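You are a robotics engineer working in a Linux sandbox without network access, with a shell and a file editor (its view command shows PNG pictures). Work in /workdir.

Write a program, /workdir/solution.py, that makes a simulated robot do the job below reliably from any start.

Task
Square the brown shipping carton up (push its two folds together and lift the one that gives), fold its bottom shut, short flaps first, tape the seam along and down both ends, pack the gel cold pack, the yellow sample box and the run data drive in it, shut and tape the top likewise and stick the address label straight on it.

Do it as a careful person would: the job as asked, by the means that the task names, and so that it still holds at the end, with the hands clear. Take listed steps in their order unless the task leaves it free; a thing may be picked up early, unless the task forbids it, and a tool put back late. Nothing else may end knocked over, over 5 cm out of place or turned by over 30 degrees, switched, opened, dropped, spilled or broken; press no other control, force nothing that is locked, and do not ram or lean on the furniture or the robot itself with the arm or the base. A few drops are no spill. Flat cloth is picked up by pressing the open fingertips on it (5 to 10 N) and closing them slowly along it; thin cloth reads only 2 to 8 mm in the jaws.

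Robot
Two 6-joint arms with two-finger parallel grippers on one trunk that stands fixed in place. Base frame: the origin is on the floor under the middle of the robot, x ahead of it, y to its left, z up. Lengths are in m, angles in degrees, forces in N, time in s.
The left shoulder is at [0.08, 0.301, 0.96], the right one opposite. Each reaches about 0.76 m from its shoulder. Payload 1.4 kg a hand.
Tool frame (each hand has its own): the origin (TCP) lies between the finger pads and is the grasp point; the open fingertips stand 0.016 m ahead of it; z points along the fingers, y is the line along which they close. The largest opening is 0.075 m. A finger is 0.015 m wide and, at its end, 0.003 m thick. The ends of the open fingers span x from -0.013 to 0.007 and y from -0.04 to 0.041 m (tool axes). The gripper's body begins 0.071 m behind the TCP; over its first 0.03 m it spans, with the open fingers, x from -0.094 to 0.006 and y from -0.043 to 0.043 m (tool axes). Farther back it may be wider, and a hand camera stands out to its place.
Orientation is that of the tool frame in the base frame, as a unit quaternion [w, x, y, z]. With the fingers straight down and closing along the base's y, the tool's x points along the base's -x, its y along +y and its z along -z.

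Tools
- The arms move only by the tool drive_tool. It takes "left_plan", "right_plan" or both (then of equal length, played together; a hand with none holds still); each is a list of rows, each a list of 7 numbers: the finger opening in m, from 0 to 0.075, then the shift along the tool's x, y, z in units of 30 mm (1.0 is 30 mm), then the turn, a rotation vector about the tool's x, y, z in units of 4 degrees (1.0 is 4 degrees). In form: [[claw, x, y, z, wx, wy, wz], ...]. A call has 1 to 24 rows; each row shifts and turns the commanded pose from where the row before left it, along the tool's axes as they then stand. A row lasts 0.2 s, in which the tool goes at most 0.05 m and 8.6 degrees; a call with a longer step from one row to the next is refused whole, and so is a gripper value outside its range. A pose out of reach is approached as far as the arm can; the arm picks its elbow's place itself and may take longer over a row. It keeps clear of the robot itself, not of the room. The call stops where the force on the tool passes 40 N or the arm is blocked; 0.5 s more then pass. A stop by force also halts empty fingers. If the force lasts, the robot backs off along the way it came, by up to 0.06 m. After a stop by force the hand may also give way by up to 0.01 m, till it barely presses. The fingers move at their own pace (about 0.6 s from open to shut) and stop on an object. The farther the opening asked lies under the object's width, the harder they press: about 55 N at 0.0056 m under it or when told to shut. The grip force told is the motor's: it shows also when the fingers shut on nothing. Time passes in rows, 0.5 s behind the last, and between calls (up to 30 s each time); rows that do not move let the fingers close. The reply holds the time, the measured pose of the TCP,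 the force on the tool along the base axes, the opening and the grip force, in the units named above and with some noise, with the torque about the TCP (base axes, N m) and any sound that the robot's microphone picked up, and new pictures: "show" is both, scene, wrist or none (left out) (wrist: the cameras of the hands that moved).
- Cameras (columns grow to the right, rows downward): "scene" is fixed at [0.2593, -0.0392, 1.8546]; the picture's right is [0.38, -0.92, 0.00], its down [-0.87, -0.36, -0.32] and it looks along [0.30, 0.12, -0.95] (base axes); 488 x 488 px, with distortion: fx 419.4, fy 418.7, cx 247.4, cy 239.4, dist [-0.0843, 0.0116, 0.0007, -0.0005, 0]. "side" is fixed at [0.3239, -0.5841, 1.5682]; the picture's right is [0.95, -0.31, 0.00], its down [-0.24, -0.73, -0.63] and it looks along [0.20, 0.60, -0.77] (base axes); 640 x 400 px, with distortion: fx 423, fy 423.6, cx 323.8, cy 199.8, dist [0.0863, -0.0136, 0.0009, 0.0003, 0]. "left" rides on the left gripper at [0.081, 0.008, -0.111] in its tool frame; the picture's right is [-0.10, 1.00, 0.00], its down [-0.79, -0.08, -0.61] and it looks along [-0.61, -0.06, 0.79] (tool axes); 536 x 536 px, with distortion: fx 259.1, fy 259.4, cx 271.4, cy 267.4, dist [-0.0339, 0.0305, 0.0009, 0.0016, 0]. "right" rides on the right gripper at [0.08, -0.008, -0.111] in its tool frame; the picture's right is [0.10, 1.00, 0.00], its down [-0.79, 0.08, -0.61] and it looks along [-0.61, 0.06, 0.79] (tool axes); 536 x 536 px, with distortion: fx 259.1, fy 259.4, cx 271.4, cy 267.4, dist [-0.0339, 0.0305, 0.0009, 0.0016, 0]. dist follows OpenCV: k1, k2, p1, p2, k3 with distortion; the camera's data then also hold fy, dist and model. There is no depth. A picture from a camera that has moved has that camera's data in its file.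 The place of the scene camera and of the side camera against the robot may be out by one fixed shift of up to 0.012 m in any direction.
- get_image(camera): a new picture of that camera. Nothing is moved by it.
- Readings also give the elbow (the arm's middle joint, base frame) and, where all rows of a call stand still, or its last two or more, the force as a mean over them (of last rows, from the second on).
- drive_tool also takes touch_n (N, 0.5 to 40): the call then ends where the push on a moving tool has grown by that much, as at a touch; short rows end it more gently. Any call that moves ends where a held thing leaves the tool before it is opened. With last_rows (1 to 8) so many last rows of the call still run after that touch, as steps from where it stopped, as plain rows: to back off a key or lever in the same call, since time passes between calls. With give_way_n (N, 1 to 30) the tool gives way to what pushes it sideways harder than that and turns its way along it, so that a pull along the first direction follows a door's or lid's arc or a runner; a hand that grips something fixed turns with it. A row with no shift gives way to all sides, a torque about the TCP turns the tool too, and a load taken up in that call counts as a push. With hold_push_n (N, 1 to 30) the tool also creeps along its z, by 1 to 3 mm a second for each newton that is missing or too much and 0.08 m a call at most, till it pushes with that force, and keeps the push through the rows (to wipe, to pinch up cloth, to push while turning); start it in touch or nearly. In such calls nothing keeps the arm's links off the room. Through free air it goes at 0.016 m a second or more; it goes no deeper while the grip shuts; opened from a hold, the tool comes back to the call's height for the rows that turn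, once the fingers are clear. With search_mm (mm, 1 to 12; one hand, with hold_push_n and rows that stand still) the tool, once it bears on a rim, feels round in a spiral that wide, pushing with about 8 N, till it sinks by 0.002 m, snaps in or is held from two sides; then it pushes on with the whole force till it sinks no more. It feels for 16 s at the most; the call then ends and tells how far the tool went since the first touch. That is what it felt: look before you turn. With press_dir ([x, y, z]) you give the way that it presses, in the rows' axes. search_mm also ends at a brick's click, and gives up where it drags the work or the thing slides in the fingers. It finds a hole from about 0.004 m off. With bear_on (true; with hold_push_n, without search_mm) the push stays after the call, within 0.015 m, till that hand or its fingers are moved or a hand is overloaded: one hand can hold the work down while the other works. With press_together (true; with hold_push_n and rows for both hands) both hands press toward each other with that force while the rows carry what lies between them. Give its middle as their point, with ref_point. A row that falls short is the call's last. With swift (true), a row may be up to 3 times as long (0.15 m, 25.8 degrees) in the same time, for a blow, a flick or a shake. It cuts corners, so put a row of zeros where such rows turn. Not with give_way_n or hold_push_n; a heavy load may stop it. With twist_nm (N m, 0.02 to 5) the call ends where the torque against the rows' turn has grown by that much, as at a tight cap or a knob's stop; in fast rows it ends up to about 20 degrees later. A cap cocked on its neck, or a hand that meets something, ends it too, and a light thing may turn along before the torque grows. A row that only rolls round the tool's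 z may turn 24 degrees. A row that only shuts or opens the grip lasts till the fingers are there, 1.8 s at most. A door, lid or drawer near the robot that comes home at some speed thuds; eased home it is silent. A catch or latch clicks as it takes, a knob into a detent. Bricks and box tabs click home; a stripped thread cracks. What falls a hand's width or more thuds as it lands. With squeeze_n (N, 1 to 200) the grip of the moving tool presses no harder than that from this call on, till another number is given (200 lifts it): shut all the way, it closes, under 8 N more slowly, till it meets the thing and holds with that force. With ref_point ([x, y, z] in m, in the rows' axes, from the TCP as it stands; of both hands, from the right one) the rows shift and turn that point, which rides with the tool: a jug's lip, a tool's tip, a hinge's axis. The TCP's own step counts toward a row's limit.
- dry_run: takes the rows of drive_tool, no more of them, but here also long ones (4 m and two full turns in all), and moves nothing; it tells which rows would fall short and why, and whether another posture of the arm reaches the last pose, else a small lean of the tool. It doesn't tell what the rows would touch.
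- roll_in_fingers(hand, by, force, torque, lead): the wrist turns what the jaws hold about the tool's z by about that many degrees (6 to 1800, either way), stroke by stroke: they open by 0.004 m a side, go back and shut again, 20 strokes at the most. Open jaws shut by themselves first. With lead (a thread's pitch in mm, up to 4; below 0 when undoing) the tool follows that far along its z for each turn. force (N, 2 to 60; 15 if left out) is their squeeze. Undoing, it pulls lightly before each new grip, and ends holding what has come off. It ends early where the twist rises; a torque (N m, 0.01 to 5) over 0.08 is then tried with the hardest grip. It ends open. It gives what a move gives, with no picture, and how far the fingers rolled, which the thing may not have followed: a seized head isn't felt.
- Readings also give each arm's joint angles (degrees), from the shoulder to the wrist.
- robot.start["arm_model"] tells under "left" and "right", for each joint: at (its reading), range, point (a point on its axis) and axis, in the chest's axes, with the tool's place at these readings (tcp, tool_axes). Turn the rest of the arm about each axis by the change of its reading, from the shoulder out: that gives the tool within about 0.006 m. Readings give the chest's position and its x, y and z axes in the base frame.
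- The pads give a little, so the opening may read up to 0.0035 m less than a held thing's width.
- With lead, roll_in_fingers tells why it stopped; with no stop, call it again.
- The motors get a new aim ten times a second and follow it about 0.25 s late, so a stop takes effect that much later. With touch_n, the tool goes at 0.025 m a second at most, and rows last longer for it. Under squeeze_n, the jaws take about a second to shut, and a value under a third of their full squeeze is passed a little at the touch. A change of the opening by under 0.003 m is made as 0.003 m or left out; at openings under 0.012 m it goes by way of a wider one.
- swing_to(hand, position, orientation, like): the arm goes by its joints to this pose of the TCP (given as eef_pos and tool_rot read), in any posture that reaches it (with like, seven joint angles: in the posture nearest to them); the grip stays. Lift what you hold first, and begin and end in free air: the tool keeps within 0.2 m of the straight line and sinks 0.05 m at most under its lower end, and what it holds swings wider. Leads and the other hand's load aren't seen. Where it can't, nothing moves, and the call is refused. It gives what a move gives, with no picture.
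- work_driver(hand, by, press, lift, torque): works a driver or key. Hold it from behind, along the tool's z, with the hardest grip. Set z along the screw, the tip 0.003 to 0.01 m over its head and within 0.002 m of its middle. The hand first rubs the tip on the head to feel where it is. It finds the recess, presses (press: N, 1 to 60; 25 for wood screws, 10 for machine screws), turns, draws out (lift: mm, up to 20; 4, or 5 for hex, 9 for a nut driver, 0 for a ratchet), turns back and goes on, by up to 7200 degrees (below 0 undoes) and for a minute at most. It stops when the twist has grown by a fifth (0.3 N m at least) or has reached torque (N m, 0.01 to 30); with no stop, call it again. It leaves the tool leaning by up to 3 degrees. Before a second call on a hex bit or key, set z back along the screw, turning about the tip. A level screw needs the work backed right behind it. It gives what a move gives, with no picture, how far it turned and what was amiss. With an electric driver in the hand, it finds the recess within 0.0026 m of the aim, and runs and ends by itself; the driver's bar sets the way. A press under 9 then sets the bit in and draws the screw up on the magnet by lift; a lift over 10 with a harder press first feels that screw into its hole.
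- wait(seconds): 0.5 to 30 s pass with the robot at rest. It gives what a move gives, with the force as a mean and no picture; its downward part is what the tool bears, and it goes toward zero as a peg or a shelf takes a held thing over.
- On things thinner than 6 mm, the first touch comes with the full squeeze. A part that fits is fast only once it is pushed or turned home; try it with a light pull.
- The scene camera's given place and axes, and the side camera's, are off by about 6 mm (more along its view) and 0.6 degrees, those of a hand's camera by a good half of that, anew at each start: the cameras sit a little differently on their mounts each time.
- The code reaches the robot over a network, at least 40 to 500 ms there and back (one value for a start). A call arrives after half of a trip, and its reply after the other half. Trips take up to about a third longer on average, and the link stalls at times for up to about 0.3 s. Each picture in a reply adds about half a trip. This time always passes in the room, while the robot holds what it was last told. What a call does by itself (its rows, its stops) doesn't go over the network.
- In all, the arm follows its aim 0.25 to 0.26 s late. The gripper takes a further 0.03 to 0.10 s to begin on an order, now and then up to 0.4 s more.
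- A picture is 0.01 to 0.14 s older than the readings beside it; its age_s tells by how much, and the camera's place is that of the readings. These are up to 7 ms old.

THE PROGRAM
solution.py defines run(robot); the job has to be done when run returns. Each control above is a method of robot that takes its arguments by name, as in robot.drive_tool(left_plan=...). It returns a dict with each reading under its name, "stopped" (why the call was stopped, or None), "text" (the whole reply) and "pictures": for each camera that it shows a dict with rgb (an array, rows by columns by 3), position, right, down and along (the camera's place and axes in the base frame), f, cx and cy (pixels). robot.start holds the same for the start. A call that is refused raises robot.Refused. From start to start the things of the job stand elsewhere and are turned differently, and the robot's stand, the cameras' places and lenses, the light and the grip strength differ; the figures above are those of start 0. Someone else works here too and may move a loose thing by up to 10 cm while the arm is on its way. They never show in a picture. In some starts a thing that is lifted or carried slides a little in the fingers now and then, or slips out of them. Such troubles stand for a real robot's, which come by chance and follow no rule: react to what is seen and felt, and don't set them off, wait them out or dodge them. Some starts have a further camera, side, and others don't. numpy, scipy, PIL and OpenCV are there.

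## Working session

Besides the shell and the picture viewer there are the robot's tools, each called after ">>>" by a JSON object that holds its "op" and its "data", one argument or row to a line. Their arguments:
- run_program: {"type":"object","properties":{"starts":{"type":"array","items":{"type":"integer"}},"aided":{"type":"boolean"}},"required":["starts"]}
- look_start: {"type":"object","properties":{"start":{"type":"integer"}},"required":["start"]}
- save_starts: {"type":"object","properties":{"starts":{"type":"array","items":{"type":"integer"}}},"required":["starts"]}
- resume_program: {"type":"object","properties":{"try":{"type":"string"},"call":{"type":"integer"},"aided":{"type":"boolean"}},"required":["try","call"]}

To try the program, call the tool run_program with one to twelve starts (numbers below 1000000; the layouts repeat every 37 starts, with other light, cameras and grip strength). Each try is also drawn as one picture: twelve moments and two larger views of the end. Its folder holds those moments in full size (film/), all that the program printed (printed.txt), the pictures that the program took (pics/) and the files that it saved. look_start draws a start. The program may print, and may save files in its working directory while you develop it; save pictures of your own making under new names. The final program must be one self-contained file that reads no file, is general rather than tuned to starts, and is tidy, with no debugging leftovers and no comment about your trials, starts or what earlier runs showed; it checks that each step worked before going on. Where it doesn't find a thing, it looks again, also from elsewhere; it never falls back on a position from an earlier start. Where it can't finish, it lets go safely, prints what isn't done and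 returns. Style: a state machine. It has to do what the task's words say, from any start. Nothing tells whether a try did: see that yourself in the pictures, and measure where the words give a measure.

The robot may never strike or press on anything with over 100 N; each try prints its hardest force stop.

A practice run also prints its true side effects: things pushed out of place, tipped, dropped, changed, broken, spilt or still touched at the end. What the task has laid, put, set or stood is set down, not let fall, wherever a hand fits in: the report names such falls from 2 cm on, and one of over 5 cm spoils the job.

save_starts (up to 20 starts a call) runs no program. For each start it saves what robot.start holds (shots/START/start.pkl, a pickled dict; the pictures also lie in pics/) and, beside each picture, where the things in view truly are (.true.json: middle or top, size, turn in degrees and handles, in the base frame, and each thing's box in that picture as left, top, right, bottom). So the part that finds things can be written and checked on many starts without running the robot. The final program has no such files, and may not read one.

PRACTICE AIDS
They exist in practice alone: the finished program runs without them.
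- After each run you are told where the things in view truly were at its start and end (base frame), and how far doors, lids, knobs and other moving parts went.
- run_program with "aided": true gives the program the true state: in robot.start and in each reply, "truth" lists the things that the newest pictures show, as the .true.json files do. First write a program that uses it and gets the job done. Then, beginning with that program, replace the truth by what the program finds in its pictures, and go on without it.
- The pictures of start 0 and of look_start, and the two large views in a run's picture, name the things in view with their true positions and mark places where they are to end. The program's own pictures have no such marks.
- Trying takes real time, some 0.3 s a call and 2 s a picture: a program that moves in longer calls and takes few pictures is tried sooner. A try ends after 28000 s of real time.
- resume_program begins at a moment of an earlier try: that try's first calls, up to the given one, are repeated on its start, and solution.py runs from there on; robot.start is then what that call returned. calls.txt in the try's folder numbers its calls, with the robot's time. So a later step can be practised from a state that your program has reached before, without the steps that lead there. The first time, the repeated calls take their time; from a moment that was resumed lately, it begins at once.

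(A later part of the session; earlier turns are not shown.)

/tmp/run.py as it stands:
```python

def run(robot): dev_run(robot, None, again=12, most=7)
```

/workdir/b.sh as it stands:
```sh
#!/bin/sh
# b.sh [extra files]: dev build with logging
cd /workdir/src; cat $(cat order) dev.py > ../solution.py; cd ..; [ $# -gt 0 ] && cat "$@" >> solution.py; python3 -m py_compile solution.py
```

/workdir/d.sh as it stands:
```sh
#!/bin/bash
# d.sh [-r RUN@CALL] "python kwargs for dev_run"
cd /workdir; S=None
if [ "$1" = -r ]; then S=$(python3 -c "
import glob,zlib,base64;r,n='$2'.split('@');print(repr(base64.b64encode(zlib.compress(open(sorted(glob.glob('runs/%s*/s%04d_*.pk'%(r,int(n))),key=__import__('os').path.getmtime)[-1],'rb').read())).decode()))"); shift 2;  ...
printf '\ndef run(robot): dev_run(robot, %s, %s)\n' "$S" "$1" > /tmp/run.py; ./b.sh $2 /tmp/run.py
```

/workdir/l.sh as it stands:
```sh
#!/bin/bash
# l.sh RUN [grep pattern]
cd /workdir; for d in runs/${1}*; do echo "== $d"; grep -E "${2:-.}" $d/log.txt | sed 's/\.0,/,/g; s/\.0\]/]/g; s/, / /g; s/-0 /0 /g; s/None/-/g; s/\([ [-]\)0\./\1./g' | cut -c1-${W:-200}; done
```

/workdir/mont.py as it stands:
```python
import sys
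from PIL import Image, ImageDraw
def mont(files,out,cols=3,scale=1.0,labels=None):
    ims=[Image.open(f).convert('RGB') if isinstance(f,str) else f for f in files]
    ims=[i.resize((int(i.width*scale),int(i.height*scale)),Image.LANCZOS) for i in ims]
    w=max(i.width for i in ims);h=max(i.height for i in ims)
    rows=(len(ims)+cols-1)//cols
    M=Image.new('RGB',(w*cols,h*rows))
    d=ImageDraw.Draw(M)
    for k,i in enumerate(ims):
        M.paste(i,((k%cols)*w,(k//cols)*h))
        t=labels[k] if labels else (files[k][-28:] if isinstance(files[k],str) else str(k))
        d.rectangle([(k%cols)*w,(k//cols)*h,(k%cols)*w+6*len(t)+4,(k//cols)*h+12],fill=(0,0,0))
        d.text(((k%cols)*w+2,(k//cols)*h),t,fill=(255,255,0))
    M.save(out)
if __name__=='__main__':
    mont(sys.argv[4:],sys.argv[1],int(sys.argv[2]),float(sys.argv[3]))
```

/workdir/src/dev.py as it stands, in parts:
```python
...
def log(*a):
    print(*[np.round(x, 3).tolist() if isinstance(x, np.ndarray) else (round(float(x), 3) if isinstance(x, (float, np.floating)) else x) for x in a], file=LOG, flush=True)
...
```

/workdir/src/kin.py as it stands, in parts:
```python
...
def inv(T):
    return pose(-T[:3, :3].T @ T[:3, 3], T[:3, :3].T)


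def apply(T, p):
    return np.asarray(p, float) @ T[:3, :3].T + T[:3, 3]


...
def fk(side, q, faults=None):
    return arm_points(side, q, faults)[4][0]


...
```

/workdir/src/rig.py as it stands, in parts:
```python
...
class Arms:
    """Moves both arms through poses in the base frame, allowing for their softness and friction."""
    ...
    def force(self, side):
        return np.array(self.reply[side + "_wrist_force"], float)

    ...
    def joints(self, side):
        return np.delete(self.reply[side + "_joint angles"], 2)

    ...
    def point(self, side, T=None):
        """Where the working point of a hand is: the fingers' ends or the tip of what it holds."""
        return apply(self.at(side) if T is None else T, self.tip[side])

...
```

```bash
cd /workdir; cat src/taper.py; W=170 ./l.sh 095_start206 | sed -n '/STATE square/,$p' | head -70
```

```text
# In the frame of the gun's handle: balls that fill the gun, its roller, and two ways to hold it. The hand reaches
# the gun where it lies only the natural way, and can point it down only when holding it the other way round.
GUN_BALLS = np.array([(-0.045, 0, 0, 0.022), (0, 0, 0, 0.02), (0.05, 0, 0, 0.025), (0.19, -0.008, 0, 0.032),
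                      (0.228, -0.028, 0.011, 0.019), (0.228, -0.028, -0.011, 0.019)]
                     + [(0.13 + 0.025 * cos(a), 0.027 + 0.025 * sin(a), 0, 0.033) for a in range(0, 360, 72)])
ROLLER, ROLLER_RADIUS = vec(0.236, -0.033, 0), 0.012
NATURAL = pose((0.012, 0, -0.008), axes((0, 0, -1), (-1, 0, 0)))
REVERSED = pose((0.03, 0, -0.008), axes((0, 0, -1), (1, 0, 0)))


class Gun:
    """Takes the tape gun up and lays it down with the right hand."""

    LEANS = (0, 7, -7, 14, -14, 20, -20)
    MIDDLE = pose((0.094, 0.017, 0))
    SWERVES = ((0, 0), (0.02, -10), (0.03, -18), (0.03, 15))
    MOST_DROOP = 20

    def __init__(self, bench):
        self.bench, self.arms, self.room = bench, bench.arms, bench.room
        self.home, self.park, self.returns = None, None, 0

    @staticmethod
    def hold(F, grasp, lean):
        return F @ pose((0, 0, 0.034 + abs(sin(lean)) * (0.08 if lean < 0 else 0.03)), rx(lean)) @ grasp

    def ratings(self, F, grasp):
        """For each lean of the hand, how well it gets at the gun in each of these frames."""
        stacks = [[pose(z * UP) @ self.hold(F, grasp, lean) for z in (0, 0.07)] for lean in self.LEANS]
        return np.array([rate(self.room, "right", stack, 0.05, touch=(), skip=("table", "tape gun", "tool board")) - abs(lean) / 60
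                         for stack, lean in zip(stacks, self.LEANS)])

    def find_park(self):
        """A place at the tool board, far from the work, where the gun can be held both ways."""
        board = self.bench.places["tool board"]
        spots = grid(np.arange(-0.132, 0.21, 0.012), np.arange(-0.07, 0.22, 0.012), np.r_[-110:-35:6, 50:125:6])
        shape = np.array([(x + r * cos(a), y + r * sin(a), 0) for x, y, _, r in GUN_BALLS for a in range(0, 360, 60)])
        left = (shape @ spins(2, spots[:, 2]).transpose(0, 2, 1))[..., 1].max(1) + spots[:, 1]
        costs = 4 * np.maximum(left - 0.2, 0) + 0.45 * (spots[:, 0] < -0.001)
        spots = np.array([spot(board @ F) for F in frames(spots)])
        value = np.min([self.ratings(frames(spots), grasp).max(0) for grasp in (NATURAL, REVERSED)], 0)
        value = np.minimum(value, self.bench.floor_room(spots, shape, 0, ("tape gun", "tool board")) / 0.02)
        best = np.argmax(value - costs)
        log('park', spots[best], value[best], left[best]) #D
        self.home, self.park = self.bench.places["tape gun"], on_table(spots[best])

    def take(self, grasp):
        arms, F = self.arms, self.bench.places["tape gun"]
        ratings = self.ratings(F[None], grasp)
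        needs(ratings.max(), "take the tape gun")
        T = F @ pose((0, 0, 0.034), rx(self.LEANS[ratings.argmax()])) @ grasp
        arms.claw["right"] = 0.05
        self.bench.approach({"right": moved(T, 0.07 * UP)}, "tape gun")
        arms.settle({"right": moved(T, 0.045 * UP)})
        arms.settle({"right": T})
        if grasp is REVERSED:
            grasp = grasp @ pose(self.seen_shift(inv(F @ pose(0.034 * UP)) @ T, (0.008, 0.008, 0.008, 0.5, 0.5, 0.5))[:3] * (-1, 0, -1))
        arms.grip("right", 0.0, squeeze_n=200)
        log('gun width', arms.width('right')) #D
        if not 0.016 < arms.width("right") < 0.03:
            arms.grip("right", 0.05)
            raise Again("the tape gun wasn't gripped")
        self.note_grasp(grasp)
        arms.move({"right": moved(T, 0.08 * UP)}, 0.012)

    def in_hand(self):
        return "right" in self.bench.held

    def grasp(self):
        return inv(self.bench.held["right"][1]) if self.in_hand() else REVERSED

    def note_grasp(self, grasp):
        self.bench.take_up("right", "tape gun", inv(grasp), GUN_BALLS, 4.3, (0.11, 0.005, 0), ROLLER)

    def seen_shift(self, grasp, spread):
        """How far the gun is off a grasp, by the hub of its roll; the hand sees this only the other way round."""
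        view, T, (colour, hub) = self.bench.eyes.look("right")[0], self.arms.at("right"), THINGS["tape gun"].parts[0]
        hub = apply(inv(grasp), hub - 0.034 * UP)
        x, _, share = fit_edges(lambda x: [(view, view.T, colour, apply(T @ nudge(x), hub))],
                                np.zeros(6), spread, (60, 40, 25, 12, 6, 4, 3))
        if np.abs(x / vec(.002, .002, .002, 1, 1, 1)).max() > 1 or share < 0.9: log('gun shift', (x[:3] * 1000).round(), x[3:].round(1), share) #D
        return x * (share > 0.55)

    def measure(self):
        """See how the gun has slid and swung in the fingers."""
        self.arms.carry("right")
        before, shift = self.droop(), self.seen_shift(self.grasp(), (0.008, 0.001, 0.002, 0.5, 6, 0.5))
        self.note_grasp(self.grasp() @ inv(nudge(shift)) if shift.any() else self.seek_grasp())
        if self.droop() > max(self.MOST_DROOP, before + 15):
            raise Again("the tape gun has swung down in the fingers")

    def seek_grasp(self):
        """Of all the ways in which the gun may hang in the fingers, the one in which its roll best covers its colours."""
        view, T, roll = self.bench.eyes.look("right")[0], self.arms.at("right"), disc(0.13, 0.027, 0.024, 0.052)
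        grasps = [self.grasp()] + [pose((x, 0, -0.004), ry(-droop) @ REVERSED[:3, :3])
                                   for x, droop in grid(np.arange(-0.056, 0.06, 0.007), range(-24, 109, 3))]
        gain, rim = (view.like("orange") + view.like("blue") - 0.4) * view.clear, prism(roll, -0.024)
        scores = np.array([gain[view.cover(apply(F, roll)) | view.cover(apply(F, rim))].sum() for F in T @ np.linalg.inv(grasps)])
        log('!! seek grasp', scores[0], scores.max(), grasps[scores.argmax()][:3, 2:].T.ravel()) #D
        return grasps[scores.argmax() if scores.max() > max(300, 1.6 * scores[0]) else 0]

    def droop(self):
        """By how many degrees the gun's nose has sunk in the fingers."""
        x, _, z = self.grasp()[:3, 2]
        return heading((-z, x))

    def lay(self, F):
        """Lay the gun down in a frame on the table; if it lies elsewhere, it is taken up first."""
        if not self.in_hand():
            ends = np.array([self.bench.places["tape gun"], F])
            self.take(max((NATURAL, REVERSED), key=lambda grasp: self.ratings(ends, grasp).max(0).min()))
        (self.lower_by_nose if self.droop() > self.MOST_DROOP else self.lower)(F, self.grasp())
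        self.bench.let_go("right", 0.05)
        self.bench.note("tape gun", F)
        self.arms.move({"right": moved(self.arms.at("right"), 0.07 * UP)})

    def lower(self, F, grasp):
        arms, T = self.arms, self.hold(F, grasp, self.LEANS[self.ratings(F[None], grasp).argmax()])
        arms.go({"right": moved(T, 0.08 * UP)}, 0.7)
        arms.move({"right": moved(T, 0.025 * UP)}, 0.012)
        if arms.at("right")[2, 3] > T[2, 3] + 0.042:
            raise Again("something lies under the tape gun")
        arms.settle({"right": moved(T, 0.025 * UP)}, 0.005)
        arms.move({"right": moved(T, -0.004 * UP)}, 0.006)

    def lower_by_nose(self, F, grasp):
        """Set the nose of the drooping gun down, and sink the hand round it, so that the gun swings back in the fingers."""
        nose, dip = vec(0.24, 0, -0.029), self.droop() - self.MOST_DROOP
        arc = [F @ pose(nose + 0.034 * UP, ry(angle)) @ pose(-nose) @ grasp for angle in np.linspace(dip, -2, 8)]
        self.arms.go({"right": moved(arc[0], 0.06 * UP)}, 0.7)
        self.bench.peek('over') #D
        self.arms.move({"right": [pose(T[:3, 3], arc[0][:3, :3]) for T in arc]}, 0.008)
        self.bench.peek('down') #D
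        if self.arms.at("right")[2, 3] > arc[-1][2, 3] + 0.04:
            raise Again("the tape gun wouldn't lie down")

    def put_back(self):
        """True if the gun then lies where it was first taken from. It swerves a little if the feeder is in the way."""
        if self.home is None:
            return True
        if not self.in_hand():
            self.bench.sight("tape gun", "right")
        places = [self.home @ self.MIDDLE @ pose((0, y, 0), rz(turn)) @ inv(self.MIDDLE) for y, turn in self.SWERVES]
        gaps = [self.room.distance(apply(F, GUN_BALLS[:, :3] + 0.034 * UP), ("table", "tool board", "tape gun")).min() for F in places]
        places = [F for F, gap in zip(places, gaps) if gap >= min(0.04, max(gaps))]
        F, self.returns = places[self.returns % len(places)], self.returns + 1
        self.lay(F)
        x, y, turn = spot(inv(self.home @ self.MIDDLE) @ self.bench.sight("tape gun", "right") @ self.MIDDLE)
        log('gun back', x, y, turn, np.array(gaps)) #D
        return math.hypot(x, y) < 0.04 and abs(turn) < 25


class Taper:
    """Lays one strip from the right end wall over the seam and down the left one, the left hand holding the carton."""

    WALL, DOWN, PRESS = END + ROLLER_RADIUS, -0.058, 5.0
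    # The ways to lean the gun at each end (along the seam, across it), and how well each is liked.
    FIRST = {(-30, 0): 1.0, (-18, 0): 0.95, (-7, 0): 0.9, (3, 0): 0.4}
    LAST = {(60, 0): 1.0, (54, 0): 0.95, (54, 6): 0.9, (54, 12): 0.85, (50, 12): 0.4}
    RISE = [(-WALL - 0.015, DOWN), (-WALL, 0.014), (-0.05, 0.012)]
    FALL = [(0.12, 0.012), (WALL + 0.005, 0.014), (WALL, DOWN)]
    HEARD = {"right end": 2, "seam": 7, "left end": 2}

    def __init__(self, bench, gun):
        self.bench, self.arms, self.room, self.gun = bench, bench.arms, bench.room, gun
        self.rips, self.misses = Counter(), 0

    def gun_at(self, B, y, z, tilt, skew):
        """The tool pose that has the roller so far along the seam and so high over the top; after a miss, a little aside."""
        x = (0, 0.007, -0.007)[self.misses % 3]
        return B @ pose((x, y, TOP + z), ry(skew) @ rx(-tilt) @ axes((-1, 0, 0), (0, 0, -1))) @ pose(-ROLLER) @ self.gun.grasp()

    @staticmethod
    def seam(first, last):
        """The roller's way over most of the top, while the gun swings from its first lean to its last."""
        return [(-0.06 + 0.173 * t, 0.012, *(first + (last * (1, 0.5) - first) * t)) for t in np.linspace(0, 1, 7)]

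    def armed(self):
        """The room as it is with the gun in the hand."""
        room = self.room.empty_handed()
        room.drop("tape gun", "carton")
        room.load["right"] = np.column_stack([apply(inv(self.gun.grasp()), GUN_BALLS[:, :3]), GUN_BALLS[:, 3]])
        return room

    def reach(self, B, path, leans):
        """For each way to lean the gun, how well it follows a path in each of these frames of the carton."""
        values = np.array([rate(self.armed(), "right", [self.gun_at(B, *point, *lean) for point in path], 0.022, skip=("table",))
                           for lean in leans])
        return np.minimum(values, values * vec(*leans.values())[:, None])

    def limits(self, spots):
        B = frames(spots) @ pose(self.bench.carton.HEIGHT * UP)
        return np.minimum(self.reach(B, self.RISE, self.FIRST).max(0), self.reach(B, self.FALL, self.LAST).max(0))

    def plan(self, box):
        """Rating, the gun's leans at both ends, the left hand's pose on both flaps, and its touch beside the seam."""
        room, B, box = self.armed(), box.frame, box._replace(angles=(90,) * 4)
        values, leans, guns = [], [], []
        for path, options in ((self.RISE, self.FIRST), (self.FALL, self.LAST)):
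            ratings = self.reach(B[None], path, options)
            values.append(ratings.max())
            leans.append(vec(*list(options)[ratings.argmax()]))
            guns.append([room.posed("right", self.gun_at(B, *point, *leans[-1]), 0.022) for point in path])
        options = grid((0.08, 0.05, 0.02), range(-15, 61, 15), (-20, 0, 20), (0, 180))
        clamps = np.array([B @ tip_at((0, y, TOP + 0.003), aim(yaw - 90, pitch, roll)) for y, pitch, yaw, roll in options])
        ratings = rate(room, "left", [pose(0.09 * UP) @ clamps, clamps, clamps], 0.07, [box.blocks()] * 3, guns[0])
        clamp = np.argmax(ratings + options[:, 0] - np.abs(options[:, 1] - 15) / 400 - np.abs(options[:, 2]) / 200)
        stay = box.touch(vec(0.066, 0.015, TOP), UP)
        passing = [room.posed("right", self.gun_at(B, *point), 0.022) for point in self.seam(*leans)[:5:2]]
        R, value, _ = candidates(room, "left", [stay] * 6, clamps[clamp][:3, :3], cornered, guns[1] + passing)
        return min(*values, ratings[clamp], value[0]), leans, clamps[clamp], (stay, R[0])

    def tape(self):
        arms, box, B = self.arms, self.bench.carton, self.bench.carton.frame
        value, (first, last), clamp, (stay, R) = self.plan(box)
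        needs(value, "tape the carton")
        along, self.rips = B[:3, 1], Counter()
        arms.claw["left"] = 0.07
        self.bench.approach({"left": moved(clamp, 0.09 * UP), "right": self.gun_at(B, -self.WALL - 0.025, self.DOWN, *first)})
        self.shut(clamp)
        self.bench.note_carton(box._replace(angles=(90,) * 4))
        self.gun.measure()
        self.skip([(-self.WALL - 0.012, self.DOWN, *first)])
        self.roll("right end", [(-self.WALL, z, *first) for z in (self.DOWN, -0.035, -0.012)], along)
        self.skip([(-self.WALL - 0.004, 0.0, *first), (-self.WALL - 0.002, 0.017, *first), (-0.114, 0.017, *first)])
        self.roll("seam", [(y, 0.012, *first) for y in (-0.114, -0.09, -0.06)], -UP)
        arms.move({"left": [clamp, moved(clamp, 0.04 * UP)]})
        arms.claw["left"] = 0.0
        arms.go({"left": stay.off(0.025).pose(R)}, 0.7)
        arms.move({"left": [stay.pose(R), stay.pressed(R, 8)]}, 0.01)
        self.roll("seam", self.seam(first, last), -UP)
        self.skip([(0.125, 0.017, *last), (self.WALL + 0.005, 0.012, *last), (self.WALL + 0.005, -0.012, *last)])
        arms.move({"left": (stay.pose(R), 2.5 * along - 17 * UP)}, 0.01)
        self.roll("left end", [(self.WALL, z, *last) for z in (-0.012, -0.035, self.DOWN)], -along)
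        arms.move({"right": self.gun_at(B, self.WALL + 0.02, self.DOWN, *last)}, 0.01)
        arms.move({"left": [stay.pose(R), stay.off(0.04).pose(R)]}, 0.012)
        log('rips', dict(self.rips), *DEV.pop('roll'), first, last) #D

    def holds(self):
        """Whether tape is seen on each face; on one that can't be seen, it must have been heard to run off the roll."""
        bench, box = self.bench, self.bench.carton
        for side in SIDES:
            if not shows_tape(bench.views, box, side + " end"):
                bench.views += bench.look_at(apply(box.frame, TAPED[side + " end"][1]), [side], 0.3, 35 - 45 * SIGN[side], 25)
        seen = {face: shows_tape(bench.views, box, face) for face in TAPED}
        log('tape seen', *[(shows_tape(bench.views, box, face), shows_tape.last)[1] for face in TAPED]) #D
        taped = all(self.rips[face] >= self.HEARD[face] if seen[face] is None else seen[face] for face in TAPED)
        self.misses += not taped
        return taped

    def shut(self, clamp):
        """Press both long flaps down with the open fingers of the left hand."""
        for height in (0.07, 0.05, 0.035, 0.02, 0.005, -0.006, -0.006, -0.006):
            self.arms.follow({"left": moved(clamp, height * UP)}, 22)
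            self.bench.peek(height, height < 0) #D
        if self.arms.left_over({"left": clamp})["left"][2] < -0.015:
            self.arms.move({"left": moved(clamp, 0.09 * UP)})
            raise Again("the long flaps wouldn't shut")

    def roll(self, face, path, way):
        """Press the roller on a face and run it along a path."""
        arms, B, steer = self.arms, self.bench.carton.frame, 0.0
        self.gun.measure()
        DEV.setdefault('roll', []).append('|') #D
        for point in [path[0], *path, path[-1]]:
            arms.heard.clear()
            T = self.gun_at(B, *point)
            astray = arms.push({"right": moved(T, steer * B[:3, 0])}, {"right": way}, self.PRESS, self.PRESS)["right"]
            steer = np.clip(steer + 0.5 * arms.left_over({"right": T})["right"] @ B[:3, 0], -0.012, 0.012)
            DEV.setdefault('roll', []).append('%d/%d%s' % (astray * 1000, arms.left_over({"right": T})["right"] @ B[:3, 0] * -1000, '*' * ' '.join(arms.heard).count('rip') + '!' * ' '.join(arms.heard).count('snap'))) #D
            self.rips[face] += any("rip" in sound for sound in arms.heard)
            if abs(astray) > 0.025 and point is not path[-1]:
                arms.move({"right": moved(T, -0.03 * way), "left": moved(arms.at("left"), 0.07 * UP)})
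                raise Again("the tape gun missed the carton")
            self.bench.peek('roll %.3f %.3f %d: %d' % (*point[:3], len(arms.heard))) #D
        arms.push({"right": moved(T, steer * B[:3, 0])}, {"right": way}, 0, 0)

    def skip(self, path):
        """Take the roller along a path without pressing."""
        stages = [self.gun_at(self.bench.carton.frame, *point) for point in path]
        self.arms.move({"right": stages}, 0.01)
        self.arms.settle({"right": stages[-1]}, 0.004, 1)
        self.bench.peek('skip %.3f %.3f' % path[-1][:2]) #D
STATE square #44 sim 82 real 108 cpu 5
flat to [.546 .145 -35.863] [.51 .14 -20] .375
rating move the flat carton 1.0
glance carton p26 .847 .847
SEE p30 Tube [.509 .147 -18.741] [3] .9 sk 0 | front [.508 .143 -19] wall 2
glance carton p34 .868 .866
  >>#66 ['stopped in row 6 (right hand): the arm was blocked (hand on something outside); the commanded pose is now the measured one']
!! again a hand met something hard
STATE recover #66 sim 113 real 160 cpu 7
SEE p38 Tube [.505 .155 -17.462] [3] .9 sk 0 | front [.506 .153 -18] wall 2
STATE square #74 sim 119 real 171 cpu 7
flat to [.505 .155 -17.462] [.51 .15 -16] .375
glance carton p42 .868 .867
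  >>#84 ['stopped in row 7 (right hand): the arm was blocked (hand on something outside); the commanded pose is now the measured one']
!! again a hand met something hard
STATE recover #84 sim 134 real 195 cpu 8
SEE p46 Tube [.503 .163 -16.921] [3] .88 sk 0 | front [.505 .161 -17] wall 2
STATE square #92 sim 140 real 206 cpu 8
flat to [.503 .163 -16.921] [.5 .16 -16] .375
glance carton p50 .868 .866
  >>#102 ['stopped in row 7 (right hand): the arm was blocked (hand on something outside); the commanded pose is now the measured one']
!! again a hand met something hard
STATE recover #102 sim 156 real 234 cpu 9
SEE p54 Tube [.503 .163 -15.752] [3] .91 sk 0 | front [.504 .161 -16] wall 2
STATE square #110 sim 162 real 245 cpu 9
flat to [.503 .163 -15.752] [.5 .16 -16] .375
glance carton p58 .872 .871
  >>#121 ['stopped in row 8 (right hand): the arm was blocked (hand on something outside); the commanded pose is now the measured one']
!! again a hand met something hard
STATE recover #121 sim 178 real 272 cpu 10
SEE p62 Tube [.5 .161 -14.076] [3] .87 sk 0 | front [.501 .16 -15] wall 2
STATE square #129 sim 184 real 283 cpu 10
flat to [.5 .161 -14.076] [.5 .16 -16] .375
glance carton p66 .869 .867
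  >>#139 ['stopped in row 8 (right hand): the arm was blocked (hand on something outside); the commanded pose is now the measured one']
!! again a hand met something hard
STATE recover #139 sim 199 real 311 cpu 11
SEE p70 Tube [.497 .158 -12.878] [3] .86 sk 0 | front [.498 .156 -14] wall 2
STATE square #147 sim 205 real 324 cpu 11
flat to [.497 .158 -12.878] [.5 .16 -12] .375
glance carton p74 .859 .857
  >>#157 ['stopped in row 8 (right hand): the arm was blocked (hand on something outside); the commanded pose is now the measured one']
!! again a hand met something hard
STATE recover #157 sim 221 real 350 cpu 12
SEE p78 Tube [.493 .163 -11.225] [3] .86 sk 0 | front [.495 .161 -12] wall 2
STATE square #165 sim 226 real 360 cpu 12
flat to [.493 .163 -11.225] [.49 .16 -12] .375
glance carton p82 .85 .849
  >>#175 ['stopped in row 7 (right hand): the arm was blocked (hand on something outside); the commanded pose is now the measured one']
!! again a hand met something hard
STATE recover #175 sim 241 real 391 cpu 13
SEE p86 Tube [.49 .171 -9.909] [4] .87 sk 0 | front [.492 .166 -10] wall 2
STATE square #183 sim 247 real 401 cpu 13
flat to [.49 .171 -9.909] [.49 .17 -8] .375
glance carton p90 .845 .843
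  >>#193 ['stopped in row 7 (right hand): the arm was blocked (hand on something outside); the commanded pose is now the measured one']
!! again a hand met something hard
STATE recover #193 sim 262 real 425 cpu 14
END recover #193 real 425
```

```bash
cd /workdir; ls runs/095_start206 | head -30; sed -n '60,70p' runs/095_start206/calls.txt | cut -c1-400; W=220 ./l.sh 095_start206 | head -30; ls runs/095_start206/pics | sed -n '30,42p'; cat m.sh
```

```text
calls.txt
film
film.png
log.txt
p001_left.pkl
p001_left.png
p002_right.pkl
p002_right.png
p003_scene.pkl
p003_scene.png
p004_side.pkl
p004_side.png
p005_left.pkl
p005_left.png
p006_left.pkl
p006_left.png
p007_left.pkl
p007_left.png
p008_left.pkl
p008_left.png
p009_left.pkl
p009_left.png
p010_left.pkl
p010_left.png
p011_right.pkl
p011_right.png
p012_right.pkl
p012_right.png
p013_right.pkl
p013_right.png
60 103.1 s get_image
61 103.2 s get_image
62 104.7 s drive_tool
63 106.7 s drive_tool
64 108.8 s drive_tool
65 111.0 s drive_tool
66 113.3 s drive_tool
67 114.7 s drive_tool
68 117.5 s drive_tool
69 118.4 s swing_to
70 119.2 s swing_to
== runs/095_start206
STATE survey #0 sim 0 real 0 cpu 0
carton [.535 .128 -36.018] [.535 .128 -36.011]
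calibration .941 [.544 .143 -35.791] [-.003 .001 0 .145 -.684 .556 .002 .402 .571 -1.305 -1.226 -.262] [-.001 -.001 .001 .035 -.19 -.09 0 .082 .093 -.168 .085 .105]
brink [.296 0 -4.5] .247 .076
find leaflet p20 [.787 .095 -8.23] err - .93 .77 True
find gel cold pack p21 [.62 .54 -68.287] err [-2 2 1] .85 .92 True
find yellow sample box p21 [.533 .516 -72.267] err [0 2 -0] .82 .98 True
find run data drive p21 [.443 .493 -75.74] err [-1 2 0] .81 .69 True
find tape gun p22 [.387 -.266 -.659] err [1 -3 0] .69 .88 True
find address label p22 [.405 -.391 -10.949] err [-2 -1 0] .66 .96 True
STATE square #44 sim 82 real 108 cpu 5
flat to [.546 .145 -35.863] [.51 .14 -20] .375
rating move the flat carton 1.0
glance carton p26 .847 .847
SEE p30 Tube [.509 .147 -18.741] [3] .9 sk 0 | front [.508 .143 -19] wall 2
glance carton p34 .868 .866
  >>#66 ['stopped in row 6 (right hand): the arm was blocked (hand on something outside); the commanded pose is now the measured one']
!! again a hand met something hard
STATE recover #66 sim 113 real 160 cpu 7
SEE p38 Tube [.505 .155 -17.462] [3] .9 sk 0 | front [.506 .153 -18] wall 2
STATE square #74 sim 119 real 171 cpu 7
flat to [.505 .155 -17.462] [.51 .15 -16] .375
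glance carton p42 .868 .867
  >>#84 ['stopped in row 7 (right hand): the arm was blocked (hand on something outside); the commanded pose is now the measured one']
!! again a hand met something hard
STATE recover #84 sim 134 real 195 cpu 8
SEE p46 Tube [.503 .163 -16.921] [3] .88 sk 0 | front [.505 .161 -17] wall 2
STATE square #92 sim 140 real 206 cpu 8
flat to [.503 .163 -16.921] [.5 .16 -16] .375
028_right.png
031_right.json
031_right.png
033_right.json
033_right.png
036_right.json
036_right.png
038_right.json
038_right.png
041_right.json
041_right.png
045_scene.json
045_scene.png
#!/bin/bash
# m.sh run cols scale ids...   (ids: numbers of my own pictures, or a camera name for all of it)
cd /workdir; d=$(ls -d runs/$1*); c=$2; s=$3; shift 3; f=""
for i in "$@"; do if [[ $i =~ ^[0-9]+$ ]]; then f="$f $(ls $d/p$(printf %03d $i)_*.png)"; else f="$f $(ls $d/p[0-9]*_$i.png)"; fi; done
python3 mont.py v/a.png $c $s $f
```

```bash
cd /workdir; cat src/dev.py; ./m.sh 095_start206 4 0.8 31 32 33 34; grep -n "" runs/095_start206/printed.txt | head -5; python3 - <<'E'
import pickle,glob
print(glob.glob('runs/095_start206/*.pk*')[:0], [f for f in __import__('os').listdir('runs/095_start206') if not f.startswith(('p0','s0'))])
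E
```

```text
import pickle, time, base64, zlib, traceback
from PIL import Image
LOG = open('log.txt', 'w'); DEV = dict(n=0, pic=0, T={}, fresh={})
def log(*a):
    print(*[np.round(x, 3).tolist() if isinstance(x, np.ndarray) else (round(float(x), 3) if isinstance(x, (float, np.floating)) else x) for x in a], file=LOG, flush=True)
_call = Arms.call
def call(s, name, **a):
    try: r = _call(s, name, **a)
    except s.robot.Refused as e: log('  >>refused', name, str(e)[:150]); raise
    DEV['n'] += 1
    for t in r.get('truth', []): k = t['name'].replace('brown shipping carton ', ''); DEV['T'][k] = t; DEV['fresh'][k] = DEV['n']
    extra = [l for l in r['text'].split('\n') if not l.startswith(('time', 'left_', 'right_', 'chest', 'stops so')) and 'allow a turn' not in l and l != 'heard: rip']
    if extra and name != 'get_image': log('  >>#%d' % DEV['n'], [e[:200] for e in extra])
    for c, p in (r.get('pictures') or {}).items():
        DEV['pic'] += 1; f = 'p%03d_%s' % (DEV['pic'], c); Image.fromarray(p['rgb']).save(f + '.png', compress_level=1)
        pickle.dump(dict({k: v for k, v in p.items() if k != 'rgb'}, r={k: v for k, v in s.reply.items() if k not in ('pictures', 'arm_model')}, T=DEV['T'], fresh=DEV['fresh'], n=DEV['n'], state=DEV.get('state'), faults=FAULTS, mount=DEV['job'].bench.eyes.mount, load=s.room.load), open(f + '.pkl', 'wb'))
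    return r
Arms.call = call
def true_spot(n):
    T = DEV['T']; k = {'flat carton': 'brown shipping carton', 'tape gun': 'blue tape gun', 'leaflet': 'carton leaflet'}.get(n, n)
    if k not in T or DEV['fresh'][k] < DEV['n'] - 4: return None
    t = T[k]
    if n == 'tape gun': return vec(*t['handles'][0][:2], heading(np.array(t['centre']) - t['handles'][0]) - 10.5)
    x = vec(*t['centre'][:2], t['yaw'] + (0 if n in SIZES else 90))
    return spot(on_table(x) @ pose((-0.091, 0, 0))) if n == 'leaflet' else x
def told(s, n, F):
    x, score, doubt, share = find.last; t = true_spot(n); e = None if t is None else vec(*(x - t)[:2] * 1000, wrap(x[2] - t[2], 180)).round()
    log('!! find' if F is None or (e is not None and np.abs(e).max() > 7) else 'find', n, 'p%d' % DEV['pic'], x, 'err', e, round(float(score), 2), round(float(share), 2), F is not None)
Bench.told = told

def true_carton():
    """(description, frame of the wall centre with x toward the top flaps)"""
    T = DEV['T']; f = lambda n: round(T[n]['now']) if n in T and DEV['fresh'][n] > DEV['n'] - 5 else None
    if 'back wall' not in T: return []
    c = T['brown shipping carton']; i = T.get('inside'); o = ['wall', f('back wall') and 180 - f('back wall')]
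    if c['centre'][2] < 0.76: o = ['front', vec(*c['centre'][:2], wrap(c['yaw'] + 90, 180))] + o
    elif i: o = ['in', vec(*i['top'], wrap(i['yaw'] + 90 - 30, 180) + 30), 'tilt', c.get('tilt')] + o
    for e in ('bottom', 'top'):
        a = [f('%s %s flap' % (n, e)) for n in ('left', 'right', 'front', 'back')]
        if any(a): o += [e[0], a]
    return o
def told_carton(s, c, share): log('SEE', 'p%d' % DEV['pic'], type(c).__name__, c.spot, np.round(c.angles), round(float(share), 2), 'sk', round(find_carton.askew * 57), '|', *true_carton())
def peek(s, tag, picture=True):
    a, B = s.arms, s.carton.frame
    if not DEV.get('peek') or DEV['state'] not in DEV['peek']: return
    if picture: a.call('get_image', camera=s.eyes.fixed[-1])
    log('  ', tag, *[x for k in SIDES for x in (k[0], (apply(inv(B), a.point(k)) * 1000).round(), (B[:3, :3].T @ a.spring(k)).round())], *(['p%d' % DEV['pic']] + true_carton() if picture else []))
Bench.told_carton, Bench.peek = told_carton, peek
def told_item(s, n):
    b = s.bench; b.eyes.look('left'); t = DEV['T'][n]; B = b.carton.frame
    log('item', n[:6], 'p%d' % DEV['pic'], (apply(inv(B), t['centre']) * 1000).round(), 'yaw', round(wrap(t['yaw'] - b.carton.spot[2] - 90, 180)), 'tilt', t.get('tilt'), t.get('foot_top_z'), 'tcp', (apply(inv(B), s.arms.at('left')[:3, 3]) * 1000).round(), s.arms.spring('left').round(), DEV['n'] - DEV['fresh'][n], *true_carton()[:2])
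def told_label(s, tag):
    b = s.bench; tag == 'true' or b.eyes.look(b.eyes.fixed[-1]); t = DEV['T']['address label']; B = b.carton.frame if tag not in ('pinched', 'out') else b.places['address label']
    log('label', tag, 'p%d' % DEV['pic'], (apply(inv(B), t['centre']) * 1000).round(), 'yaw', round(wrap(t['yaw'] - heading(B[:3, 0]), 90)), 'tilt', t.get('tilt'), 'tcp', (apply(inv(B), s.arms.at('right')[:3, 3]) * 1000).round(), s.arms.width('right'), s.arms.spring('right').round(), DEV['n'] - DEV['fresh']['address label'])
Packer.told, Labeller.told = told_item, told_label
def parts(job): return dict(job=job, bench=job.bench, arms=job.arms, room=job.bench.room, eyes=job.bench.eyes, **{k: v for k, v in vars(job).items() if k in ('gun', 'packer', 'labeller', 'taper')})
def plain(v): return not (hasattr(v, '__dict__') and not isinstance(v, (dict, tuple)))
def snapshot(job):
    d = {n: {k: (('@', type(v).__name__, tuple(v)) if isinstance(v, Carton) else v) for k, v in vars(o).items() if plain(v) and k not in ('reply', 'robot', 'views', 'entries')} for n, o in parts(job).items()}
    return pickle.dumps((d, FAULTS, {k: v for k, v in DEV.items() if k in ('n', 'pic', 'T', 'fresh', 'state')}))
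def restore(job, data):
    d, faults, dev = pickle.loads(data); FAULTS.update(faults); DEV.update(dev)
    for n, o in parts(job).items():
        for k, v in d.get(n, {}).items(): setattr(o, k, globals()[v[1]](*v[2]) if isinstance(v, tuple) and len(v) == 3 and isinstance(v[0], str) else v)
    return dev['state']
def dev_run(robot, saved=None, stop=(), peek=(), first=None, again=0, most=3):
    DEV['job'] = job = Job(robot); state = 'survey'; t0 = time.time()
    if saved: state = restore(job, zlib.decompress(base64.b64decode(saved)))
    state = first or state; DEV['peek'] = peek; DEV['again'] = again
    try:
        while state != 'done':
            DEV['state'] = state; open('s%04d_%s.pk' % (DEV['n'], state), 'wb').write(snapshot(job))
            log('STATE', state, '#%d' % DEV['n'], 'sim', round(job.arms.reply['time']), 'real', round(time.time() - t0), 'cpu', round(time.process_time()))
            if state in stop or job.visits[state] >= most + 3 * (state in ('square', 'take_gun', 'pack', 'short_flaps')): break
            state = job.step(state)
    except Exception: log('!! END', traceback.format_exc()[-500:])
    log('END', state, '#%d' % DEV['n'], 'real', round(time.time() - t0))
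[] ['log.txt', 'film', 'calls.txt', 'solution.py', 'printed.txt', 'pics', 'film.png']
```

View /workdir/v/a.png

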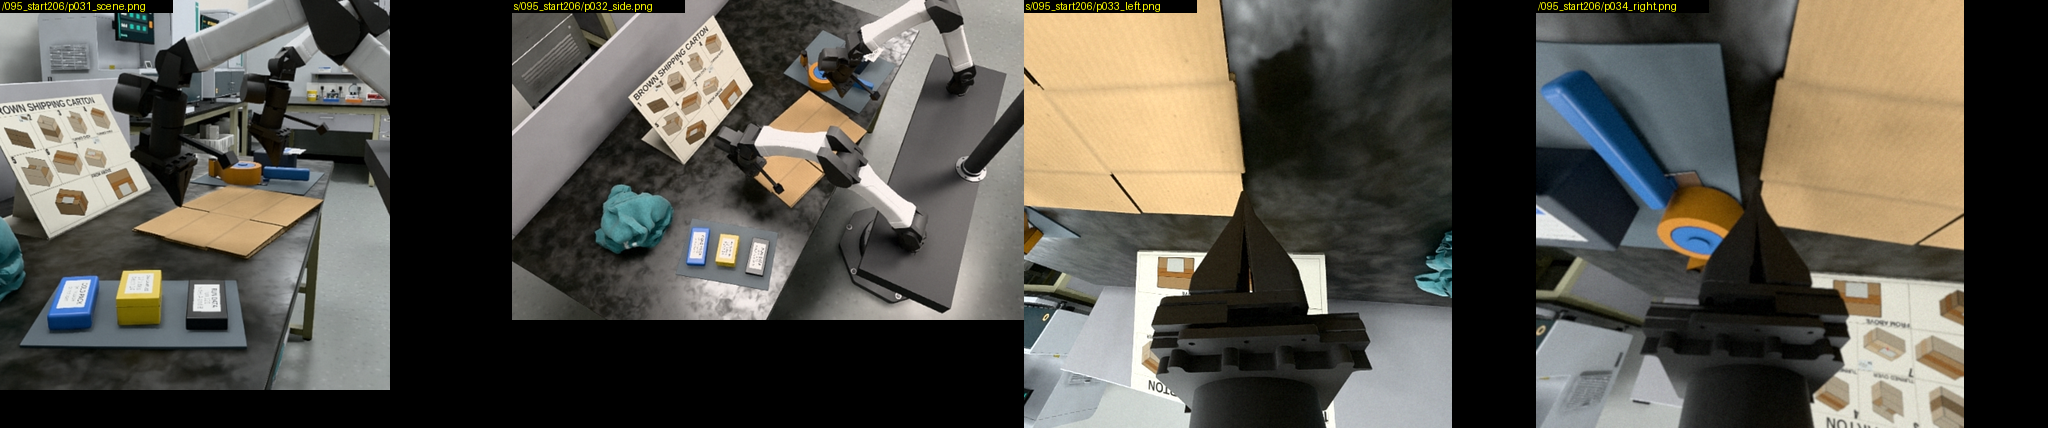

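```bash
cd /workdir; cat > src/x1.py <<'E'
_play = Arms.play
def play(s, paths, **o):
    want = {k: paths[k][-1] for k in paths}
    r = _play(s, paths, **o)
    if DEV['state'] == 'square' and len(paths) == 2:
        B = DEV['job'].bench.carton.frame
        for k in paths: log('   #%d' % DEV['n'], k[0], len(paths[k]), (apply(inv(B), s.point(k)) * 1000).round(), 'cmd', (apply(inv(B), s.point(k, fk(k, want[k]))) * 1000).round(), 'lag', (want[k] - s.joints(k)).round(1), 'q', s.joints(k).round(), 'F', (B[:3, :3].T @ s.force(k)).round())
    return r
Arms.play = play
E
./d.sh -r 095_start206@44 "stop=('recover',), again=1" src/x1.py; W=200 ./l.sh 095_start190 | sed -n '/STATE take_gun/,$p' | head -50
```

```text
STATE take_gun #213 sim 371 real 580 cpu 17
park [.637 -.287 -88.134] .667 .165
find tape gun p88 [.427 -.259 8.765] err [4 -2 1] .71 .87 True
rating take the tape gun 1.0
glance tape gun p91 .731 .73
gun width .022
STATE take_gun #234 sim 408 real 645 cpu 19
find tape gun p94 [.645 -.283 -91.189] err [0 -5 -0] .75 .85 True
rating take the tape gun .299
glance tape gun p97 .72 .719
gun shift [-2 0 5] [0 0 -0] 1.0
gun width .022
STATE tape #251 sim 431 real 685 cpu 19
gun shift [2 0 0] [0 -.7 -0] .111
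!! seek grasp -2366.095 736.175 [.669 0 -.743 -.056 0 -.004]
!! again the tape gun has swung down in the fingers
STATE recover #253 sim 431 real 688 cpu 19
SEE p103 Inverted [.449 -.014 58.338] [49 91 54 98] .88 sk 0 | in [.444 -.012 .921 58] tilt 90 wall - b [90 89 52 48]
STATE tape #258 sim 435 real 700 cpu 20
gun shift [0 0 0] [0 0 0] .0
!! seek grasp 980.296 980.296 [.669 0 -.743 -.056 0 -.004]
!! making way for right
!! again there is no free way for the right arm
STATE recover #261 sim 443 real 717 cpu 21
SEE p108 Inverted [.449 -.015 58.369] [49 91 53 99] .88 sk 0 | in [.444 -.012 .921 58] tilt 90 wall 88 b [90 89 52 48]
STATE tape #266 sim 448 real 731 cpu 21
gun shift [0 0 0] [0 0 0] .0
!! seek grasp 544.894 591.628 [.629 0 -.777 -.056 0 -.004]
!! making way for right
!! again there is no free way for the right arm
STATE recover #269 sim 457 real 745 cpu 22
SEE p113 Inverted [.449 -.015 58.363] [49 91 54 99] .89 sk 0 | in [.444 -.012 .921 58] tilt 90 wall 88 b [90 89 52 48]
STATE tape #274 sim 462 real 759 cpu 22
gun shift [0 0 0] [0 0 0] .0
!! seek grasp -240.827 112.745 [.545 0 -.839 -.056 0 -.004]
!! making way for right
!! again there is no free way for the right arm
STATE recover #277 sim 471 real 773 cpu 24
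SEE p118 Inverted [.449 -.015 58.34] [49 92 54 99] .88 sk 0 | in [.444 -.012 .921 58] tilt 90 wall 88 b [90 89 52 48]
STATE tape #282 sim 476 real 789 cpu 24
gun shift [0 0 0] [0 0 0] .0
!! seek grasp -497.878 36.798 [.545 0 -.839 -.056 0 -.004]
!! making way for right
!! again there is no free way for the right arm
STATE recover #285 sim 485 real 804 cpu 25
SEE p123 Inverted [.449 -.015 58.57] [49 92 54 99] .89 sk 0 | in [.444 -.012 .921 58] tilt 90 wall 88 b [90 89 52 48]
STATE tape #290 sim 490 real 818 cpu 25
gun shift [0 0 0] [0 0 0] .0
!! seek grasp -347.32 78.957 [.545 0 -.839 -.056 0 -.004]
!! making way for right
```

>>> {"op": "resume_program", "data": {
  "try": "095_start206",
  "call": 44,
  "aided": true
}}

```text
start 206: the program ran to its end; ended at 616 s after 377 calls; force stops 0; side effects: none; picture: runs/096_start206/film.png
truly, at the start (base frame, m): brown shipping carton middle [0.544, 0.141, 0.742], turned -126.0 degrees; gel cold pack middle [0.622, 0.538, 0.757], turned 111.0 degrees; brown shipping carton inside top [0.508, 0.168, 0.828], turned -126.0 degrees; yellow sample box middle [0.533, 0.514, 0.765], turned 108.0 degrees; run data drive middle [0.444, 0.491, 0.754], turned 104.0 degrees; address label middle [0.407, -0.39, 0.821], turned -101.0 degrees; brown shipping carton right bottom flap middle [0.351, 0.029, 0.745], turned to -0.0 degrees (shut 90.0, open 0.0); brown shipping carton back bottom flap middle [0.368, 0.059, 0.752], turned to 0.0 degrees (shut 90.0, open 0.0); brown shipping carton right wall middle [0.423, -0.025, 0.745], turned to 2.0 degrees (shut 90.0, open 0.0); brown shipping carton back wall middle [0.444, 0.004, 0.752], turned to 178.0 degrees (shut 90.0, open 0.0); brown shipping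 carton back top flap middle [0.52, -0.051, 0.752], turned to 0.0 degrees (shut 90.0, open 0.0); brown shipping carton front bottom flap middle [0.468, 0.197, 0.742], turned to 0.0 degrees (shut 90.0, open 0.0); blue tape gun middle [0.48, -0.247, 0.774], turned -1.0 degrees; brown shipping carton left bottom flap middle [0.492, 0.223, 0.749], turned to 0.0 degrees (shut 90.0, open 0.0); brown shipping carton left wall middle [0.565, 0.17, 0.749], turned to 2.0 degrees (shut 90.0, open 0.0); brown shipping carton front top flap middle [0.62, 0.086, 0.742], turned to 0.0 degrees (shut 90.0, open 0.0)
truly, at the end (base frame, m): brown shipping carton middle [0.498, 0.133, 0.792], turned -55.0 degrees; gel cold pack middle [0.622, 0.538, 0.757], turned 111.0 degrees; brown shipping carton inside top [0.427, 0.083, 0.748], turned -55.0 degrees; yellow sample box middle [0.396, 0.063, 0.767], turned 122.0 degrees; run data drive middle [0.489, 0.485, 0.754], turned 105.0 degrees; address label middle [0.407, -0.39, 0.821], turned -101.0 degrees; outgoing goods board middle [0.533, 0.514, 0.742], turned 105.0 degrees; brown shipping carton left wall middle [0.358, 0.183, 0.792], turned to 89.5 degrees (shut 90.0, open 0.0); brown shipping carton left top flap middle [0.358, 0.183, 0.882], turned to 0.0 degrees (shut 90.0, open 0.0); label feeder middle [0.433, -0.395, 0.782], turned -101.0 degrees; brown shipping carton left bottom flap middle [0.383, 0.147, 0.746], turned to 89.9 degrees (shut 90.0, open 0.0); brown shipping carton front top flap middle [0.498, 0.132, 0.886], turned to 0.7 degrees (shut 90.0, open 0.0); brown shipping carton front bottom flap middle [0.463, 0.108, 0.742], turned to 90.2 degrees (shut 90.0, open 0.0); teal lab t-shirt middle [0.837, 0.546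, 0.784], its own corners (two of the hem, then the upper outer ends) [[0.838, 0.452, 0.743], [0.819, 0.558, 0.742], [0.959, 0.456, 0.752], [0.772, 0.482, 0.741]], the middle of its top edge [0.877, 0.653, 0.744], 12% lying open; packing tool board middle [0.476, -0.327, 0.742], turned -101.0 degrees; brown shipping carton back bottom flap middle [0.392, 0.057, 0.742], turned to 90.2 degrees (shut 90.0, open 0.0)
truly, parts that move: brown shipping carton right bottom flap turns from 90 (shut) to 0 (open) degrees: -0 at the start, -0 to 161.5 on the way, 89.9 at the end; brown shipping carton back bottom flap turns from 90 (shut) to 0 (open) degrees: 0 at the start, -8 to 90.3 on the way, 90.2 at the end; brown shipping carton right wall turns from 90 (shut) to 0 (open) degrees: 2 at the start, 2 to 135 on the way, 89.5 at the end; brown shipping carton back wall turns from 90 (shut) to 0 (open) degrees: 178 at the start, 45 to 178 on the way, 90.5 at the end; brown shipping carton back top flap turns from 90 (shut) to 0 (open) degrees: 0 at the start, -0.1 to 2.5 on the way, 1.3 at the end; brown shipping carton front bottom flap turns from 90 (shut) to 0 (open) degrees: 0 at the start, 0 to 90.3 on the way, 90.2 at the end; brown shipping carton left bottom flap turns from 90 (shut) to 0 (open) degrees: 0 at the start, 0 to 146 on the way, 89.9 at the end; brown shipping carton left wall turns from 90 (shut) to 0 (open) degrees: 2 at the start, 2 to 135 on the way, 89.5 at the end
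```

```bash
cd /workdir; ls runs/095_start190/p09[5-9]*png runs/095_start190/p10[0-4]*png; ./m.sh 095_start190 4 0.8 95 97 98 99 100 101 102 103
```

```text
runs/095_start190/p095_scene.png
runs/095_start190/p096_side.png
runs/095_start190/p097_right.png
runs/095_start190/p098_right.png
runs/095_start190/p099_right.png
runs/095_start190/p100_right.png
runs/095_start190/p101_left.png
runs/095_start190/p102_scene.png
runs/095_start190/p103_side.png
runs/095_start190/p104_right.png
```

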